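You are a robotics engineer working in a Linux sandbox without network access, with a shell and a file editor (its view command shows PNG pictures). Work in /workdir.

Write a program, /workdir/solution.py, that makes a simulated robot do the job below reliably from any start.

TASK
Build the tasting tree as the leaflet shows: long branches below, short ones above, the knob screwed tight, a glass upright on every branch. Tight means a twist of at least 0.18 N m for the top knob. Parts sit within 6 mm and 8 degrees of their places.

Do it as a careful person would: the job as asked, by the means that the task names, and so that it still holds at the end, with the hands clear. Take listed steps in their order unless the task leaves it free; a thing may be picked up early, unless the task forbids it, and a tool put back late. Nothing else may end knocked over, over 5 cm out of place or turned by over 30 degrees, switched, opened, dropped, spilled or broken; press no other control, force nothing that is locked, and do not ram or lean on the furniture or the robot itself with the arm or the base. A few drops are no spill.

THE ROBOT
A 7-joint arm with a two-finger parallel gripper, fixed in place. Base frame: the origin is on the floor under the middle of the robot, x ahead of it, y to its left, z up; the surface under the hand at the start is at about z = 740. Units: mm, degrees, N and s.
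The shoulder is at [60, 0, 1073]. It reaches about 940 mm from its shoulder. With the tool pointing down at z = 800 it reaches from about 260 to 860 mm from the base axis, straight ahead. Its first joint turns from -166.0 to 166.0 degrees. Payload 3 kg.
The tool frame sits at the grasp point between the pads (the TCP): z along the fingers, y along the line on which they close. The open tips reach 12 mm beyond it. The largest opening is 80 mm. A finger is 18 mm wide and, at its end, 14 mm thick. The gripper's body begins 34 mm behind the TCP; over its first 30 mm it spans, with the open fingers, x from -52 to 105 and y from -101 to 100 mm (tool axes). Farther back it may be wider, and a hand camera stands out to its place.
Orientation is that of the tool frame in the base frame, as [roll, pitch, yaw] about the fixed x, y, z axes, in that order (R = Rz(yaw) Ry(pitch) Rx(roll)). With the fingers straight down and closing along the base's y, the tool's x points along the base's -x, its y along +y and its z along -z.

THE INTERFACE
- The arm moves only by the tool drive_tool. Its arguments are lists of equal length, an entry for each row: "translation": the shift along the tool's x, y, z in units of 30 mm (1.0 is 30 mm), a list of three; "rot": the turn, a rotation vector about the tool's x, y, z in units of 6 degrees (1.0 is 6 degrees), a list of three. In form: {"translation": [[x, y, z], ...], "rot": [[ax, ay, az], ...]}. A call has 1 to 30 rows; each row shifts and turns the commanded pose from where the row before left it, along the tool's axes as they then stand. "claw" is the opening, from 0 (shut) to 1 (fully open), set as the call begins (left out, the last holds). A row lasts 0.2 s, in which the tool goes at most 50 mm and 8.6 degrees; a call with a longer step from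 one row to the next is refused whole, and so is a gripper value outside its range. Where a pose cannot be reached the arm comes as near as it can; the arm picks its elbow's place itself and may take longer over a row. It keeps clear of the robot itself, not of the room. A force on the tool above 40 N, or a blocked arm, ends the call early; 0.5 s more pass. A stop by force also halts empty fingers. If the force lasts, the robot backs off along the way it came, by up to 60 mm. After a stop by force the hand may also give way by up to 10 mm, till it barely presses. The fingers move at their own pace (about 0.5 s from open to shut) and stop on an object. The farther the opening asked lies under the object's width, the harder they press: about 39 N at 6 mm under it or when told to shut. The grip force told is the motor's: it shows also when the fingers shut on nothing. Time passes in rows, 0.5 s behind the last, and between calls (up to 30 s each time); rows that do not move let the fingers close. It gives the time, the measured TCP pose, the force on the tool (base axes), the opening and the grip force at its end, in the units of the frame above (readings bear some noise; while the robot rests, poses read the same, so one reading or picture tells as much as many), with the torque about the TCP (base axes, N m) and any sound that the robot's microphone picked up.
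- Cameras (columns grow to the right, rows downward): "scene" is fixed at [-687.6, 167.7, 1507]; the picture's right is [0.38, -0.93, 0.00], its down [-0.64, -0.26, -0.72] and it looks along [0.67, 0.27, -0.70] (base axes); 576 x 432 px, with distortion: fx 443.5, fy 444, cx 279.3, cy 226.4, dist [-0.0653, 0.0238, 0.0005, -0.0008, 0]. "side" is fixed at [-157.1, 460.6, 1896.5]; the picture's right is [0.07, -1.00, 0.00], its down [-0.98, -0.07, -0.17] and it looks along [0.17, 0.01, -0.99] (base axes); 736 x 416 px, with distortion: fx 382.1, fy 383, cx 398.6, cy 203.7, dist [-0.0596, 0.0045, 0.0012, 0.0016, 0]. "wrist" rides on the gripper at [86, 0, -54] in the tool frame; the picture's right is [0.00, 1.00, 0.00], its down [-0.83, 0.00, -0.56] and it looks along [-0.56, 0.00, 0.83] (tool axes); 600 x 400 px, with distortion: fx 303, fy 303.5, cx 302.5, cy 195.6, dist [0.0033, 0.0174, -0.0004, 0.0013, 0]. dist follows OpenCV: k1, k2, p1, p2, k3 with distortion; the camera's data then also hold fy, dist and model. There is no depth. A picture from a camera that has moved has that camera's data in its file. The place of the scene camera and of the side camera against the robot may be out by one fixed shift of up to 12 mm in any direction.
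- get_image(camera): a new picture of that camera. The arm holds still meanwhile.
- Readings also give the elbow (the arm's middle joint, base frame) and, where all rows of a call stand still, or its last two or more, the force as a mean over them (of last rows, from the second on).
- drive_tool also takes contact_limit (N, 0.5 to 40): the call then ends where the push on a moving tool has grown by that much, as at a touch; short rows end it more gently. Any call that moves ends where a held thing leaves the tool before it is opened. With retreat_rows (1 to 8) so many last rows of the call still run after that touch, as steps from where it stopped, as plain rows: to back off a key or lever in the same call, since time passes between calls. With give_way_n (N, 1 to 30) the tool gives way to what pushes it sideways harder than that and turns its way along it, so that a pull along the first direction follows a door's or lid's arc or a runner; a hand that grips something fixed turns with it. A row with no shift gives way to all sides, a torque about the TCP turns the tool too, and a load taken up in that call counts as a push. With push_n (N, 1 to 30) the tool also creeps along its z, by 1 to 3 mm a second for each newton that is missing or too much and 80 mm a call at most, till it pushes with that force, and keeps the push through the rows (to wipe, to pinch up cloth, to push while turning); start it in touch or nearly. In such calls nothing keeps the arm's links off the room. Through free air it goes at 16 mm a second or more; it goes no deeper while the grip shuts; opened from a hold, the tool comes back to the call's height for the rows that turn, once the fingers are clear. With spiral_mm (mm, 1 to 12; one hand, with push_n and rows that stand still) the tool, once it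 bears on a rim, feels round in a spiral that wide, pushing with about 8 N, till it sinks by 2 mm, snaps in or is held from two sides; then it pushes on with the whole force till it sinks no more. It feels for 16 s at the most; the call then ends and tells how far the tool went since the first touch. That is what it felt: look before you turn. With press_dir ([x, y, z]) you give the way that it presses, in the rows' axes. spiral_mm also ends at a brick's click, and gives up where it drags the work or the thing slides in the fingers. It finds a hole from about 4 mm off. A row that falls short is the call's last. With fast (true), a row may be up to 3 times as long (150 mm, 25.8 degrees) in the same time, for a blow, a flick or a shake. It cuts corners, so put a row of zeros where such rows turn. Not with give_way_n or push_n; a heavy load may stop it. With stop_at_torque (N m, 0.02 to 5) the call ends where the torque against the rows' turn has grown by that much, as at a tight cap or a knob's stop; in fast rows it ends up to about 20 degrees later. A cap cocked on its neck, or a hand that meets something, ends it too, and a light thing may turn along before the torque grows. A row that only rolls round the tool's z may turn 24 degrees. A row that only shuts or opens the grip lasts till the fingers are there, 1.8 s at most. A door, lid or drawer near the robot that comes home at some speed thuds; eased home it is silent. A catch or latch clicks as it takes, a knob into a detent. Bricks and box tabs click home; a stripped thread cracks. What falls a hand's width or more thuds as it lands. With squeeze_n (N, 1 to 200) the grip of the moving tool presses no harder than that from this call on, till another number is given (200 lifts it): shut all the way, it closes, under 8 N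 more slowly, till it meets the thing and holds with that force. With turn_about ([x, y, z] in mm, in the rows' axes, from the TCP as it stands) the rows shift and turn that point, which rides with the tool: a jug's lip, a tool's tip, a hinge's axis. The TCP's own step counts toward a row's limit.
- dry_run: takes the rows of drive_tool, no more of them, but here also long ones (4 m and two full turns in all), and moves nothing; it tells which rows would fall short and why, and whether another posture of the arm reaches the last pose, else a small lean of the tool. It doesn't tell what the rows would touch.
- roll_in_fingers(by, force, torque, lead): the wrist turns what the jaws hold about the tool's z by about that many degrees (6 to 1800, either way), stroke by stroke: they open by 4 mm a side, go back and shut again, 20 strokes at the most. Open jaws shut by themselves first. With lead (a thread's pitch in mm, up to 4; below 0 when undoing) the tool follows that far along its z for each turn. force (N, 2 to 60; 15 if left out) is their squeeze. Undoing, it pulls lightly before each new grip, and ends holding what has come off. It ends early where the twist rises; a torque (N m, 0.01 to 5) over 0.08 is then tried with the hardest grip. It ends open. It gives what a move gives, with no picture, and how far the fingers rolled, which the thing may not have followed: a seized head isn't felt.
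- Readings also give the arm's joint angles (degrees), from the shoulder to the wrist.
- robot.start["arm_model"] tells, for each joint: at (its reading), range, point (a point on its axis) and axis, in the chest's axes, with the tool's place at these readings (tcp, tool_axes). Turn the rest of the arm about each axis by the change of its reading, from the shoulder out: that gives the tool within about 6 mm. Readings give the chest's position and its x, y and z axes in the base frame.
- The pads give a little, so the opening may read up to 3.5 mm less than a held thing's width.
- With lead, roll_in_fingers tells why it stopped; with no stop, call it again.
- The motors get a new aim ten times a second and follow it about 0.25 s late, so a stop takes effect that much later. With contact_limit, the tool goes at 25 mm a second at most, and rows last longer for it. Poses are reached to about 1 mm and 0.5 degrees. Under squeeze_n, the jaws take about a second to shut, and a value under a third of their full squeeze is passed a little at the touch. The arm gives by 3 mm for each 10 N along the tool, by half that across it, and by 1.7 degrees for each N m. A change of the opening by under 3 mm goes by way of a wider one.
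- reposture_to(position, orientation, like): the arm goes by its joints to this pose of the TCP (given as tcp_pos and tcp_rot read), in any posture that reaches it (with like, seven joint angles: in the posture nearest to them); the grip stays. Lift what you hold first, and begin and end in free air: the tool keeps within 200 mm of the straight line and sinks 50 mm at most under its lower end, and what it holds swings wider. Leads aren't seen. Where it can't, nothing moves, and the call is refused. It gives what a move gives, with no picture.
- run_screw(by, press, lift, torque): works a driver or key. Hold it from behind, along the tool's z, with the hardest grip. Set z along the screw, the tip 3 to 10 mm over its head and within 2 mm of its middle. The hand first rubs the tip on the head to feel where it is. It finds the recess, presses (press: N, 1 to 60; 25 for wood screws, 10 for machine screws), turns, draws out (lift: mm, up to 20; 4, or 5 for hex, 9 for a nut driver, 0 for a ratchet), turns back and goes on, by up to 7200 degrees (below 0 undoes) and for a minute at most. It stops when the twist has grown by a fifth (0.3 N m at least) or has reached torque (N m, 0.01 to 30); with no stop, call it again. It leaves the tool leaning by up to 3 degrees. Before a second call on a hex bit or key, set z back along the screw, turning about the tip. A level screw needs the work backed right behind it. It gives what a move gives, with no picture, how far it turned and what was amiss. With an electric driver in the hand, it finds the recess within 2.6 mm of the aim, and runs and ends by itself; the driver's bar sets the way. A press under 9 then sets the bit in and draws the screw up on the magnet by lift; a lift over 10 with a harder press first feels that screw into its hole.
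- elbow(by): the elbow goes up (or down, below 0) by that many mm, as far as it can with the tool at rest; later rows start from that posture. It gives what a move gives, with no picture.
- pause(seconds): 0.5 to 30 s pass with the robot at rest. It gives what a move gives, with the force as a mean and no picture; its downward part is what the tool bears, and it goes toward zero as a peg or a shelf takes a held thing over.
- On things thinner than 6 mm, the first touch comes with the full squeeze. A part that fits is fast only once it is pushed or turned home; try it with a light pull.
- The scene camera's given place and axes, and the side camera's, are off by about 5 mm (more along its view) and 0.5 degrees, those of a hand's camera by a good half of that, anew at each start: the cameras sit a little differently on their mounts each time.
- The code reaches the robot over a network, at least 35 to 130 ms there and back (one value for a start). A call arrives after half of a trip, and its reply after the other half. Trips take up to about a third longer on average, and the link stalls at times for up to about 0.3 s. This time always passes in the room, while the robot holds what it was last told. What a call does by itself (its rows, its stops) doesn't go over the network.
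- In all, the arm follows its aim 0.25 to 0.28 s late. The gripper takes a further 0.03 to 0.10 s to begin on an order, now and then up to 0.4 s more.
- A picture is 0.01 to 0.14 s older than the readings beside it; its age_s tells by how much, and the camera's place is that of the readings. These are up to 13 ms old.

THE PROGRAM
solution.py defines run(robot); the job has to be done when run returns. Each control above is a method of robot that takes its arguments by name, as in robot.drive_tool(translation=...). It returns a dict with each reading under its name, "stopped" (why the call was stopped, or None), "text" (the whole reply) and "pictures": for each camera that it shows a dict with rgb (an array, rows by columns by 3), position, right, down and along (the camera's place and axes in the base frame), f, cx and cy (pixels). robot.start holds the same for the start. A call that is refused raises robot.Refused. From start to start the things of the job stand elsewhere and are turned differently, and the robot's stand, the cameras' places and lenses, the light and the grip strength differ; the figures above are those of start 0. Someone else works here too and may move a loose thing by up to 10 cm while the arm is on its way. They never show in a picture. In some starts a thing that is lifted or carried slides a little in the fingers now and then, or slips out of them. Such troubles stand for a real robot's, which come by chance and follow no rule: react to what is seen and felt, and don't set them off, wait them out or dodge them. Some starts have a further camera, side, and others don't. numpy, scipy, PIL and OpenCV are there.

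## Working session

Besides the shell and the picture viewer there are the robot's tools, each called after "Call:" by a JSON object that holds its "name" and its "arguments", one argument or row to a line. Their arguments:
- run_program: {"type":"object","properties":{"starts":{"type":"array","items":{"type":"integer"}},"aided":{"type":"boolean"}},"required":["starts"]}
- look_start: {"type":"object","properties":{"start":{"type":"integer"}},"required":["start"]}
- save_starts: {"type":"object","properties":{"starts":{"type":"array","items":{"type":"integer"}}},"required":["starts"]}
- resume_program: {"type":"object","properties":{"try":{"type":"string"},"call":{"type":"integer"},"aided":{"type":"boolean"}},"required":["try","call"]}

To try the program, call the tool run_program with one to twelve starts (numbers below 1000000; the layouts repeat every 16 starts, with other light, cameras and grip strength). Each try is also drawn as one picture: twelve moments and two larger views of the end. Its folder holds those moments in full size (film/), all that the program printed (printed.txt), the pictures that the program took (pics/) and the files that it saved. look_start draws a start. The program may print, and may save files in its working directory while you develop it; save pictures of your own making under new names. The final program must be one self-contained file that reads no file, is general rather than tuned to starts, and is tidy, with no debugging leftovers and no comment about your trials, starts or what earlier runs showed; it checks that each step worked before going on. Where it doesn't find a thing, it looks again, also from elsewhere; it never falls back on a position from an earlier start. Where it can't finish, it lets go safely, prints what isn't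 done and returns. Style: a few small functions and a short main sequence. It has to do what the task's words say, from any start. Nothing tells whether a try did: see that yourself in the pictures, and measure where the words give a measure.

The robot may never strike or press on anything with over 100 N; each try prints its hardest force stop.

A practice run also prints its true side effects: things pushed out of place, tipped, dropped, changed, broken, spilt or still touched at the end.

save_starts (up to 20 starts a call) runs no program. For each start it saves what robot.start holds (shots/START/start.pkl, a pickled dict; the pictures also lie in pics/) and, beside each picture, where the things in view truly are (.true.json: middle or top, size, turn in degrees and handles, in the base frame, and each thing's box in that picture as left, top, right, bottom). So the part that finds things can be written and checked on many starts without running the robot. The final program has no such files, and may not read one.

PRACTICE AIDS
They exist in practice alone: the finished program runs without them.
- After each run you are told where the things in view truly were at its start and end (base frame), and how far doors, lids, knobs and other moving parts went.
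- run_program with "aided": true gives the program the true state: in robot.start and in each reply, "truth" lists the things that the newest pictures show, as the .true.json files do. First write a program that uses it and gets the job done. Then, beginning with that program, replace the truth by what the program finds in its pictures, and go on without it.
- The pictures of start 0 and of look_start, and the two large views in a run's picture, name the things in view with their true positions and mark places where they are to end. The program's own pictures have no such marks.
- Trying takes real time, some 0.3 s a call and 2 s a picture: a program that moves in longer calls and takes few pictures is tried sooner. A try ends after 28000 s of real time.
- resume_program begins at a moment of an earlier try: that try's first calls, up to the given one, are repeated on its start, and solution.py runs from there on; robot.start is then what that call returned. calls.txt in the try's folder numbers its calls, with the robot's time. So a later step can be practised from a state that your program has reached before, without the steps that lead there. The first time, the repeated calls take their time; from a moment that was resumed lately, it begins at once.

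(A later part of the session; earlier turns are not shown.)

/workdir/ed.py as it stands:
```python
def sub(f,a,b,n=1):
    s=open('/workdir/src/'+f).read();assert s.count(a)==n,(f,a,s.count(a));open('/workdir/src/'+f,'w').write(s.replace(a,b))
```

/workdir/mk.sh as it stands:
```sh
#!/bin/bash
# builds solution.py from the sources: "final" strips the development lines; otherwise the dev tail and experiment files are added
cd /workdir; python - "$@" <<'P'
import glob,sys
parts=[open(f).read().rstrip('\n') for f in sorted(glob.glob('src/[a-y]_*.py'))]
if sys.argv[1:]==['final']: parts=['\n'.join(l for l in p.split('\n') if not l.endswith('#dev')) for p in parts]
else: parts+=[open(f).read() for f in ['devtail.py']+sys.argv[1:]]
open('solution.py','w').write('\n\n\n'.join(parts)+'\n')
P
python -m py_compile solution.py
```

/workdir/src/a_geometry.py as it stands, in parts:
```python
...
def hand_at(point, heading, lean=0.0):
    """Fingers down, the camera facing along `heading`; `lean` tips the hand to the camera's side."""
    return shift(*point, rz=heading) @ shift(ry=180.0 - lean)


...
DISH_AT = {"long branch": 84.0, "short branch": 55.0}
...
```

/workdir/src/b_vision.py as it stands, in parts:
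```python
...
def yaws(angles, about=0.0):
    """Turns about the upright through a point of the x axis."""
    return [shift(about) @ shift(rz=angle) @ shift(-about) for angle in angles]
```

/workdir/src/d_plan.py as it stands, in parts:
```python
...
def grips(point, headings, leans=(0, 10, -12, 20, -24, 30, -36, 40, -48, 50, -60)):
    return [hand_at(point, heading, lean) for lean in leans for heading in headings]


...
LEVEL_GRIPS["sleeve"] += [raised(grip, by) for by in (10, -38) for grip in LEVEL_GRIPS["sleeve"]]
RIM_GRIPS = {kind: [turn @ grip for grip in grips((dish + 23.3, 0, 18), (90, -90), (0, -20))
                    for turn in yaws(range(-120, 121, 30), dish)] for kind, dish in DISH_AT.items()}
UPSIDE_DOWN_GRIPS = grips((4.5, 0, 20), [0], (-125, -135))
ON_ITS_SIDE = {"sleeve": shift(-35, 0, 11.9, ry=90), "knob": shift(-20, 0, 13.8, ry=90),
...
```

```bash
cd /workdir; for s in 2 7 9 11; do echo "=== $s"; grep -v "^$\|kinds\|hyp\|unwind" runs/042_start$s/printed.txt | tail -n +6 | cut -c1-140; done
```

```text
=== 2
CASE short branch
grip [ 66.65 -20.18  18.   173.87  46.59  -0.  ]
Moving a short branch to a free spot.
  refit short branch #5 [ 1.47 -1.37  0.    0.    0.    2.43] 0.77/226
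shut t 45.6 F [-0.45  0.13  0.17] w 3.4 g 26.2 [-0.08 -0.14  0.54 -0.1   0.1   0.18]  
set down t 57.8 F [0.2 0.7 0.1] w 0.1 g 20.1 [-0.15  0.42 50.9   0.1  -0.2  -0.22] row 9: the held thing left the tool; th 
  refit short branch #6 [-4.38  9.6   0.    0.    0.   -9.87] 0.79/236
CASE long branch
grip [ 72.35  20.18  18.   -46.59 173.87   0.  ]
Moving a long branch to a free spot.
  refit long branch #7 [ 0.05 -1.54  0.    0.    0.    0.07] 0.75/260
shut t 72.5 F [ 0.03 -0.12  0.21] w 3.7 g 26.1 [-0.65  0.24  0.44  0.1   0.    0.1 ]  
set down t 85.6 F [0.1 0.8 1.3] w 3.7 g 26.0 [-1.48  0.44  0.2   0.3   0.    0.15] row 8: the force on the tool changed by 
  refit long branch #8 [ 0.07 -2.36  0.    0.    0.    3.21] 0.71/257
CASE sleeve
Moving a sleeve to a free spot.
  refit sleeve #9 [ 0.5  -1.17  0.    0.    0.    0.  ] 0.56/105
shut t 103.0 F [-0.19 -0.27 -0.18] w 23.4 g 25.8 [ 0.86  0.17 -1.56 -0.   -0.1  -0.2 ]  
set down t 122.5 F [-0.1  0.5  0.5] w 23.4 g 25.5 [ 0.95 -0.96 -0.1   0.    0.1   0.16] row 9: the force on the tool changed by 
  refit sleeve #10 [-0.03 -1.57  0.    0.    0.    0.  ] 0.59/105
Pushing a lying sleeve.
tipped t 138.5 F [ 0.1 -0.2 -0.1] w 0.2 g 19.2 [-0.23 -0.59  0.94  0.    0.   -0.13]  
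  fallen sleeve #11 [  25.42   -4.85   -3.58 -116.9    20.66  115.92] 0.62/341
STATE [('sleeve', 90, array([825.95, -97.9 , 751.48]))] {} real 159
push rel -60 to [817.3  -48.66 751.48]
Pushing a lying sleeve.
tipped t 180.7 F [ 0.3 -0.9 -0.6] w 0.3 g 20.6 [-0.05 -1.05  0.72  0.02 -0.1   0.05]  
  fallen sleeve #12 [  22.26  -26.71   -0.49 -125.98    2.95  125.87] 0.65/339
STATE [('sleeve', 90, array([804.6 , -73.73, 750.96]))] {} real 200
push rel -30 to [720.43 -19.73 750.96]
Pushing a lying sleeve.
tipped t 226.9 F [ 0.4 -1.3 -0.4] w 0.0 g 19.5 [-0.03  0.81  0.54 -0.31 -0.    0.02]  
  fallen sleeve #13 [-30.33 -36.12  -0.13 -24.68  86.98  24.91] 0.62/348
STATE [('sleeve', 89, array([719.88, -37.47, 751.15]))] {} real 235
Moving a glass to a free spot.
  refit glass #14 [-0.85  0.43  0.    0.    0.    0.  ] 0.79/128
shut t 276.6 F [-0.11  0.07  0.  ] w 49.1 g 17.7 [ 0.54  0.2   0.14 -0.2  -0.    0.1 ]  
set down t 289.3 F [-0.5 -1.5  0.8] w 49.1 g 17.5 [-1.5  -0.3   0.2   0.2   0.1  -0.07] row 8: the force on the tool changed by 
  refit glass #15 [-0.83  0.39  0.    0.    0.   -0.  ] 0.78/128
Moving a sleeve to a free spot.
  refit sleeve #16 [ 0. -0.  0. -0.  0.  0.] 0.59/89
shut t 306.4 F [-0.14  0.03  0.07] w 21.9 g 25.5 [-1.19 -1.08 -0.99  0.2   0.23  0.09]  
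Setback a move was stopped: stopped in row 3: the held thing left the tool; the commanded pose is now the measured one
  refit foot #17 [ 0.47 -0.02  0.    0.    0.   -0.09] 0.70/1568
  refit long branch #18 [-0.31  0.66 -0.52 -0.02  0.2   3.4 ] -0.01/879
  refit long branch #19 [ 0.84 -3.35 -0.42 -0.03  0.48 -5.04] -0.00/820
  refit long branch #20 [-2.26  0.92  0.78  0.02  0.11  0.03] -0.01/854
  refit long branch #21 [ 2.53 -1.91 -0.13 -0.07  0.38  3.75] -0.01/818
  fallen sleeve #22 [  30.17   18.54   -4.88  107.95   32.96 -107.93] 0.62/343
CASE knob
Moving a knob to a free spot.
  refit knob #23 [0.01 0.18 0.   0.   0.   0.  ] 0.74/70
shut t 406.4 F [-0.14 -0.02  0.13] w 27.0 g 25.8 [-0.92 -0.03 -1.06 -0.12 -0.    0.1 ]  
set down t 422.8 F [-0.1  0.4  1. ] w 27.0 g 25.8 [-1.12  0.18  0.1  -0.09 -0.1  -0.05] row 8: the force on the tool changed by 
  refit knob #24 [-1.06 -0.36  0.    0.    0.    0.  ] 0.71/70
Pushing a lying knob.
tipped t 441.0 F [-0.2  0.4 -0.8] w 0.0 g 19.8 [-0.89 -0.09  0.04 -0.3   0.1  -0.05]  
  fallen knob #25 [  8.74  24.89 -15.     0.     0.   131.67] 0.82/263
STATE [('sleeve', 90, array([719.21, -36.25, 750.91]))] {} real 416
Moving a sleeve to a free spot.
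  refit sleeve #26 [-0.    0.27 -1.39 -0.   -0.    0.  ] 0.65/105
shut t 486.5 F [0.01 0.05 0.02] w 21.7 g 25.6 [-0.17  1.23 -0.41  0.   -0.09  0.23]  
  inhand sleeve #27 [ 0.56  0.03  2.81 -0.03  0.22  0.08] 0.69/88
set down t 506.6 F [0.6 0.3 0.3] w 21.7 g 26.0 [ 0.8   0.01  0.58 -0.12 -0.09  0.31] row 7: the force on the tool changed by 
  refit sleeve #28 [0.02 0.46 0.   0.   0.   0.  ] 0.77/104
STATE [] {} real 455
CASE glass
Moving a glass to a free spot.
  refit glass #29 [-0.97  1.09  0.    0.    0.    0.  ] 0.76/128
shut t 525.7 F [-0.04  0.09  0.17] w 51.4 g 18.3 [ 0.69  0.78  1.44 -0.1  -0.1  -0.  ]  
set down t 539.1 F [0.6 0.3 0.3] w 51.4 g 17.7 [-0.5  -1.14 -0.3  -0.    0.3   0.06] row 8: the force on the tool changed by 
  refit glass #30 [-1.31 -0.58  0.    0.    0.    0.  ] 0.79/128
Pushing a lying glass.
tipped t 555.1 F [-0.6  0.3 -0.2] w 0.0 g 0.0 [-0.59  0.18 -0.16  0.3  -0.1  -0.05]  
  fallen glass #31 [ 13.72  14.72 -15.     0.     0.    96.  ] 0.76/419
STATE [] {} real 517
STATE [] {} real 517
=== 7
CASE short branch
grip [ 66.65 -20.18  18.   173.87  46.59  -0.  ]
Moving a short branch to a free spot.
  refit short branch #5 [-1.68  0.28  0.    0.    0.    1.47] 0.78/228
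shut t 49.1 F [-0.15 -0.17  0.29] w 3.4 g 27.7 [ 0.35 -0.31  0.5  -0.    0.    0.17]  
set down t 63.4 F [-0.4  0.1  1.1] w 3.2 g 27.6 [-0.23  0.12  0.4  -0.2  -0.3   0.11] row 9: the force on the tool changed by 
  refit short branch #6 [-0.74  3.44  0.    0.    0.   -4.27] 0.75/231
CASE long branch
grip [ 72.35  20.18  18.   -46.59 173.87   0.  ]
Moving a long branch to a free spot.
  refit long branch #7 [-0.49 -2.03  0.    0.    0.   -0.64] 0.74/261
shut t 79.4 F [-0.01 -0.12  0.33] w 3.7 g 27.9 [-1.06 -0.53 -0.8   0.3   0.1  -0.  ]  
set down t 99.2 F [ 0.5 -0.4 -0.8] w 3.8 g 28.4 [ 0.63 -0.73  0.4  -0.1   0.2   0.13] row 8: the force on the tool changed by 
  refit long branch #8 [ 0.99 -4.53  0.    0.    0.    4.02] 0.71/262
CASE sleeve
Moving a sleeve to a free spot.
  refit sleeve #9 [ 1.01 -2.07  0.    0.    0.    0.  ] 0.60/105
shut t 125.4 F [ 0.1  -0.01  0.13] w 21.9 g 28.5 [-0.32 -0.03  1.    0.1  -0.3  -0.3 ]  
set down t 138.3 F [ 0.2 -0.8  1.4] w 21.9 g 27.9 [ 0.16  0.08  0.1  -0.1   0.1   0.14] row 8: the force on the tool changed by 
  refit sleeve #10 [ 0.11 -0.48  0.    0.    0.   -0.  ] 0.60/105
Pushing a lying sleeve.
tipped t 154.8 F [0.3 0.3 0.8] w 0.1 g 20.1 [ 0.01 -0.88  0.6   0.    0.3  -0.19]  
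  fallen sleeve #11 [-46.84  18.61  -4.28  29.69  86.1  -29.84] 0.66/365
STATE [('sleeve', 90, array([ 33.39, 513.68, 751.  ]))] {} real 175
push rel 30 to [132.41 499.68 751.  ]
Pushing a lying sleeve.
tipped t 203.3 F [ 0.7 -0.2  0.9] w 0.1 g 21.7 [ 0.7   0.72  0.6   0.2  -0.3   0.25]  
  fallen sleeve #12 [  -8.27   -7.78   52.18 -166.12   14.34   58.56] 0.18/356
STATE [] {'sleeve': 1} real 214
  refit foot #13 [0.69 0.35 0.   0.   0.   0.13] 0.71/1571
  refit long branch #14 [-0.79 -0.76  0.03 -0.05  0.41 -0.59] -0.00/865
  refit long branch #15 [-2.33 -2.68  0.71 -0.04  0.15  2.97] 0.02/805
  refit long branch #16 [ 2.58  0.82 -0.02 -0.01  0.18 -3.77] -0.01/863
  refit long branch #17 [-0.32 -1.71 -0.55 -0.05  0.21  3.5 ] -0.02/842
  fallen sleeve #18 [  9.43 -30.58  -4.57 -82.95  59.26  82.98] 0.63/309
STATE [('sleeve', 90, array([ 92.08, 473.29, 751.16]))] {} real 288
Moving a sleeve to a free spot.
  refit sleeve #19 [ 0.   -0.32 -0.95  0.   -0.    0.  ] 0.59/99
shut t 332.9 F [0.05 0.22 0.13] w 21.7 g 27.4 [ 0.39 -0.88 -0.46 -0.15  0.08 -0.18]  
  inhand sleeve #20 [-0.39 -0.18  2.29  0.05  0.21 -0.18] 0.69/74
set down t 353.4 F [0.6 0.  0.7] w 21.3 g 27.3 [-0.28  0.59  9.03 -0.27  0.03  0.27] row 2: the force on the tool changed by 
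  refit sleeve #21 [-1.93 -0.36  0.    0.    0.    0.  ] 0.82/105
STATE [] {} real 335
CASE knob
Moving a knob to a free spot.
  refit knob #22 [ 0.87 -0.96  0.    0.    0.   -0.  ] 0.71/80
shut t 373.4 F [-0.1  -0.15 -0.03] w 26.7 g 27.2 [-0.42  0.01  0.1  -0.2  -0.    0.  ]  
set down t 386.8 F [-0.4  0.2  0.3] w 26.1 g 27.5 [ 1.4  -0.71 11.4   0.04 -0.2   0.2 ] row 16: the force on the tool changed b 
  refit knob #23 [-1.62 -1.55  0.    0.    0.    0.  ] 0.71/80
Pushing a lying knob.
tipped t 404.1 F [-0.2 -0.4 -0.6] w 0.0 g 21.5 [ 1.03  1.04 -0.7  -0.    0.    0.02]  
  fallen knob #24 [-28.77   2.38 -15.     0.     0.   -84.  ] 0.80/265
STATE [] {} real 396
STATE [] {} real 396
CASE glass
Moving a glass to a free spot.
  refit glass #25 [-0.42 -0.36  0.    0.    0.    0.  ] 0.80/129
shut t 448.3 F [-0.02 -0.07 -0.05] w 51.3 g 16.9 [-0.33 -0.41  1.7  -0.1  -0.2   0.1 ]  
set down t 459.8 F [-0.1  0.5  0.4] w 51.3 g 16.8 [ 0.61  0.17  0.    0.1  -0.1  -0.4 ] row 8: the force on the tool changed by 
  refit glass #26 [ 0.47 -0.88  0.    0.    0.   -0.  ] 0.79/129
Pushing a lying glass.
tipped t 476.5 F [-0.2  0.5  0.7] w 0.0 g 0.0 [-0.04 -0.78 -0.1   0.1  -0.1  -0.02]  
  fallen glass #27 [ -1.51 -17.04 -15.     0.     0.    84.  ] 0.76/420
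STATE [] {} real 457
STATE [] {} real 457
=== 9
CASE short branch
grip [  55.    -23.3    18.   -177.27   -0.    -31.26]
Moving a short branch to a free spot.
  refit short branch #5 [-0.9   1.27  0.    0.    0.   -0.36] 0.78/168
Setback the hand met something on its way to the short branch
  refit foot #6 [0.33 0.38 0.   0.   0.   0.02] 0.73/1557
  refit long branch #7 [-0.58 -0.16  0.57  0.02  0.13 -3.58] -0.00/868
  refit long branch #8 [-1.09 -3.16 -0.16 -0.12 -0.36 -5.72] -0.00/799
  refit long branch #9 [ 3.31  1.9   0.08  0.   -0.09  4.21] -0.01/878
  refit long branch #10 [ 4.15 -1.77 -0.23 -0.04  0.18 -4.86] -0.02/751
  fallen short branch #11 [-38.19  33.85 -14.48   0.     0.   -42.71] 0.76/898
CASE long branch
grip [  72.35  -20.18   18.    -41.55 -155.05   -7.33]
Moving a long branch to a free spot.
  refit long branch #12 [-3.49  0.39  0.    0.    0.    0.09] 0.84/235
shut t 149.4 F [-0.28  0.47  0.28] w 3.1 g 35.7 [ 0.27  0.3   1.92  0.23  0.2  -0.07]  
set down t 162.3 F [0.3 0.4 1.4] w 1.4 g 35.9 [ 1.08  0.39  2.8  -0.05 -0.3  -0.15] row 7: the force on the tool changed by 
  refit long branch #13 [  5.06  17.61   0.     0.     0.   -13.3 ] 0.82/241
CASE sleeve
Moving a sleeve to a free spot.
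  refit sleeve #14 [ 1.64 -0.4   0.    0.    0.    0.  ] 0.64/105
shut t 182.9 F [0.05 0.03 0.18] w 23.1 g 34.8 [-1.05  0.1   0.82  0.1  -0.2   0.  ]  
set down t 202.2 F [-0.2 -0.2  0.6] w 22.6 g 33.7 [-0.14 -1.68  0.2  -0.1   0.1  -0.02] row 8: the force on the tool changed by 
  refit sleeve #15 [-2.7  -0.84  0.    0.    0.   -0.  ] 0.62/105
Pushing a lying sleeve.
tipped t 218.6 F [-0.5 -0.2 -0.7] w 0.0 g 28.3 [ 0.81  0.59  0.42 -0.   -0.1  -0.12]  
  fallen sleeve #16 [-40.39  18.12  -3.79  18.96  88.72 -18.9 ] 0.63/369
STATE [('sleeve', 90, array([744.02, 317.19, 751.69]))] {} real 228
push rel 150 to [714.72 357.7  751.69]
Pushing a lying sleeve.
tipped t 261.1 F [-0.1 -0.2  0.5] w 0.0 g 24.3 [ 0.18 -1.01  1.31  0.1   0.    0.07]  
  fallen sleeve #17 [  58.05  -19.97    0.04 -122.32    9.77  122.71] 0.66/368
STATE [('sleeve', 90, array([738.22, 343.28, 751.83]))] {} real 261
push rel 0 to [639.49 359.16 751.83]
Pushing a lying sleeve.
tipped t 309.6 F [ 0.7 -1.6  3. ] w 0.2 g 27.6 [ 1.34 -1.04  1.97 -0.21  0.   -0.03]  
  fallen sleeve #18 [-40.46   6.62  -0.21   7.75  89.71  -7.76] 0.66/369
STATE [('sleeve', 90, array([633.5 , 359.77, 751.65]))] {} real 298
Moving a sleeve to a free spot.
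  refit sleeve #19 [ 0.    0.17 -0.99 -0.    0.   -0.  ] 0.62/105
shut t 360.2 F [ 0.03 -0.03  0.13] w 21.8 g 34.9 [-1.08  0.2  -1.26 -0.09 -0.04  0.02]  
  inhand sleeve #20 [-0.46 -0.2   1.66 -0.04  0.28  0.08] 0.71/84
set down t 384.2 F [-0.5  0.7 -0.5] w 21.8 g 36.0 [-0.54  0.5   0.04  0.05  0.13 -0.05] row 8: the force on the tool changed by 
  refit sleeve #21 [ 0.65 -0.48  0.    0.    0.    0.  ] 0.76/104
STATE [] {} real 342
CASE knob
Moving a knob to a free spot.
  refit knob #22 [-0.07 -0.2   0.    0.    0.   -0.  ] 0.73/70
shut t 404.9 F [-0.07  0.01 -0.41] w 26.8 g 35.0 [-0.51  0.    0.12 -0.1  -0.3  -0.  ]  
set down t 421.3 F [ 0.4 -0.3  1.8] w 26.8 g 35.3 [-0.62 -0.84 -0.2   0.1   0.1  -0.02] row 10: the force on the tool changed b 
  refit knob #23 [-0.75  0.68  0.    0.    0.    0.  ] 0.74/69
Pushing a lying knob.
tipped t 438.6 F [ 0.2 -0.3 -0.3] w 0.0 g 28.5 [-0.02 -0.76  0.72  0.1  -0.3  -0.24]  
  fallen knob #24 [ -0.81  25.12 -15.     0.     0.    12.  ] 0.83/261
STATE [] {} real 404
STATE [] {} real 404
CASE glass
Moving a glass to a free spot.
  refit glass #25 [ 0.56 -0.92  0.    0.    0.    0.  ] 0.77/128
shut t 484.6 F [ 0.14  0.13 -0.16] w 49.7 g 17.9 [-1.97  1.27 -0.48 -0.2  -0.1   0.2 ]  
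set down t 497.8 F [0.2 0.2 0.4] w 49.8 g 17.6 [ 0.81  0.94  0.    0.1  -0.    0.18] row 7: the force on the tool changed by 
  refit glass #26 [ 0.57 -0.59  0.    0.    0.    0.  ] 0.81/127
Pushing a lying glass.
tipped t 514.3 F [0.6 0.  0.8] w 0.0 g 11.3 [ 0.2   0.54 -0.38  0.2   0.1  -0.02]  
  fallen glass #27 [ -19.68   -2.68  -15.     -0.     -0.   -108.  ] 0.79/417
STATE [] {} real 466
STATE [] {} real 466
=== 11
CASE short branch
grip [ 66.65  20.18  18.   166.49 -44.61  29.36]
Moving a short branch to a free spot.
  refit short branch #5 [-0.43 -2.52  0.    0.    0.    0.2 ] 0.78/234
shut t 55.8 F [-0.02 -0.09  0.42] w 3.7 g 20.8 [ 0.86  0.62  0.44 -0.03  0.1  -0.2 ]  
set down t 70.5 F [-1.   0.3 -0.3] w 3.2 g 21.0 [ 0.02 -0.33  1.8  -0.19 -0.1   0.26] row 7: the force on the tool changed by 
  refit short branch #6 [ 2.61 -6.37  0.    0.    0.    6.29] 0.84/231
CASE long branch
grip [ 72.35  20.18  18.   -46.59 173.87   0.  ]
Moving a long branch to a free spot.
  refit long branch #7 [-0.61 -3.1   0.    0.    0.    0.41] 0.73/261
shut t 86.3 F [0.11 0.15 0.16] w 3.8 g 21.2 [ 0.1  -0.86 -0.06 -0.    0.    0.04]  
set down t 98.8 F [ 0.8  0.4 -0.6] w 3.7 g 21.1 [ 0.5   0.01  0.    0.2  -0.   -0.1 ] row 8: the force on the tool changed by 
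  refit long branch #8 [-0.02  0.06  0.    0.    0.    0.1 ] 0.72/260
CASE sleeve
Moving a sleeve to a free spot.
  refit sleeve #9 [-0.54 -1.23  0.    0.    0.    0.  ] 0.65/105
shut t 118.9 F [-0.03  0.11 -0.12] w 23.1 g 20.9 [ 0.42 -0.07  0.64  0.2   0.3  -0.  ]  
set down t 132.7 F [-0.7  0.8  0.4] w 23.1 g 21.2 [ 1.27 -0.03 -0.3   0.1  -0.1  -0.11] row 8: the force on the tool changed by 
  refit sleeve #10 [ 0.24 -0.71  0.    0.    0.    0.  ] 0.69/105
Pushing a lying sleeve.
tipped t 148.7 F [ 1.3  0.2 -0.1] w 0.1 g 15.7 [ 0.68 -0.86  0.84  0.2  -0.3  -0.05]  
  fallen sleeve #11 [  20.04    5.58   -3.95 -119.87   13.98  120.55] 0.72/297
STATE [('sleeve', 90, array([699.08, -50.54, 751.61]))] {} real 164
push rel -120 to [733.37 -14.15 751.61]
Pushing a lying sleeve.
tipped t 194.6 F [ 0.4 -0.2  0.3] w 0.0 g 17.1 [-0.74  0.44 -0.31 -0.13  0.1   0.09]  
  fallen sleeve #12 [-41.97  12.43  -0.06  27.48  87.28 -27.31] 0.69/350
STATE [('sleeve', 90, array([720.09, -21.77, 751.34]))] {} real 199
push rel 150 to [698.92  23.53 751.34]
Pushing a lying sleeve.
tipped t 240.8 F [-0.7  1.   0. ] w 0.1 g 15.5 [ 0.9  -0.1   0.96 -0.32 -0.1   0.05]  
  fallen sleeve #13 [  50.18  -55.36    0.09 -100.13   42.66  100.04] 0.68/367
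STATE [('sleeve', 90, array([724.85,  -6.59, 751.4 ]))] {} real 232
Moving a sleeve to a free spot.
  refit sleeve #14 [-0.   -0.69 -0.72 -0.    0.    0.  ] 0.60/105
shut t 279.5 F [ 0.04  0.01 -0.12] w 21.7 g 21.0 [-0.26  0.17  0.01  0.2   0.15  0.04]  
  inhand sleeve #15 [ 0.99 -0.12  0.5   0.   -0.2   0.02] 0.52/64
set down t 296.6 F [ 0.6 -0.3  0.1] w 21.7 g 20.7 [ 0.32  0.48  0.14 -0.08 -0.15  0.34] row 8: the force on the tool changed by 
  refit sleeve #16 [0.   0.44 0.9  0.   0.   0.  ] 0.62/105
Moving a glass to a free spot.
  refit glass #17 [-0.37 -1.02  0.    0.    0.    0.  ] 0.79/128
shut t 315.4 F [0.12 0.01 0.24] w 50.3 g 20.9 [-0.6  -0.93  0.04  0.   -0.1   0.1 ]  
set down t 328.5 F [-0.4  0.  -0.3] w 49.9 g 20.9 [-0.32 -0.44  0.   -0.    0.1  -0.17] row 7: the force on the tool changed by 
  refit glass #18 [-0.63  0.03  0.    0.    0.   -0.  ] 0.79/128
Moving a glass to a free spot.
  refit glass #19 [-0.24 -1.22  0.    0.    0.    0.  ] 0.81/128
shut t 344.1 F [ 0.23 -0.15 -0.12] w 51.2 g 20.7 [-0.29  0.86 -0.06  0.   -0.1   0.3 ]  
set down t 356.2 F [ 0.2  0.3 -0.2] w 51.2 g 21.0 [ 0.85 -0.69  0.1  -0.2   0.1  -0.04] row 7: the force on the tool changed by 
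  refit glass #20 [-0.32 -0.89  0.    0.    0.    0.  ] 0.80/129
Moving a sleeve to a free spot.
  refit sleeve #21 [ 0. -0.  0.  0.  0.  0.] 0.65/105
shut t 375.9 F [-0.02 -0.18 -0.19] w 21.9 g 20.9 [-0.58 -0.56 -0.56  0.02 -0.1   0.08]  
  inhand sleeve #22 [-0.65 -0.25  0.49  0.16  0.14 -0.56] 0.69/76
set down t 398.7 F [-0.5 -0.4  0. ] w 21.9 g 20.7 [-0.65 -0.06  0.97 -0.03  0.14  0.09] row 7: the force on the tool changed by 
  refit sleeve #23 [-0.01  0.18  0.    0.    0.   -0.  ] 0.79/105
STATE [] {} real 367
CASE knob
Moving a knob to a free spot.
  refit knob #24 [-0.79 -1.32  0.    0.    0.    0.  ] 0.70/80
shut t 424.4 F [ 0.09 -0.26 -0.1 ] w 26.7 g 21.3 [-0.38 -1.57  0.04  0.15  0.2   0.3 ]  
set down t 436.8 F [-0.2 -0.4  1.2] w 26.7 g 21.1 [0.76 0.18 0.   0.02 0.   0.12] row 8: the force on the tool changed by 
  refit knob #25 [ 0.61 -0.88  0.    0.    0.    0.  ] 0.73/80
Pushing a lying knob.
tipped t 454.1 F [-0.1  0.2 -0.1] w 0.0 g 16.8 [-0.11 -0.03  0.04  0.1   0.2  -0.04]  
  fallen knob #26 [-18.72  24.32 -15.    -0.    -0.   -96.  ] 0.83/264
STATE [] {} real 429
STATE [] {} real 429
CASE glass
Moving a glass to a free spot.
  refit glass #27 [ 1.19 -2.58  0.    0.    0.    0.  ] 0.79/129
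shut t 501.9 F [ 0.17 -0.13 -0.05] w 49.8 g 21.2 [-0.13  0.55 -0.76 -0.2  -0.2  -0.  ]  
set down t 514.8 F [-0.4 -0.4  0.1] w 49.5 g 20.7 [-0.71  0.39 -0.3  -0.2  -0.1   0.27] row 8: the force on the tool changed by 
  refit glass #28 [ 0.6   0.93  0.    0.    0.   -0.  ] 0.70/129
Pushing a lying glass.
tipped t 531.4 F [ 0.2  0.7 -0.6] w 0.0 g 14.3 [ 0.49 -0.67 -0.76 -0.   -0.2  -0.01]  
  fallen glass #29 [ -5.54 -18.83 -15.     0.     0.    36.  ] 0.78/421
STATE [] {} real 492
STATE [] {} real 492
```

```bash
cd /workdir; python - <<'P'
from ed import sub
sub('d_plan.py','''RIM_GRIPS = {kind: [turn @ grip for grip in grips((dish + 23.3, 0, 18), (90, -90), (0, -20))
                    for turn in yaws(range(-120, 121, 30), dish)] for kind, dish in DISH_AT.items()}
''','''RIM_GRIPS = {kind: [turn @ hand_at((dish + 23.3, 0, z), heading, lean) for z, lean in ((17, 0), (19.5, -20))
                    for turn in yaws((0, 120, -120, 30, -30, 90, -90, 60, -60), dish) for heading in (90, -90)]
             for kind, dish in DISH_AT.items()}
''')
P
./mk.sh; cp -r src src_old8
```

```text
(no output)
```

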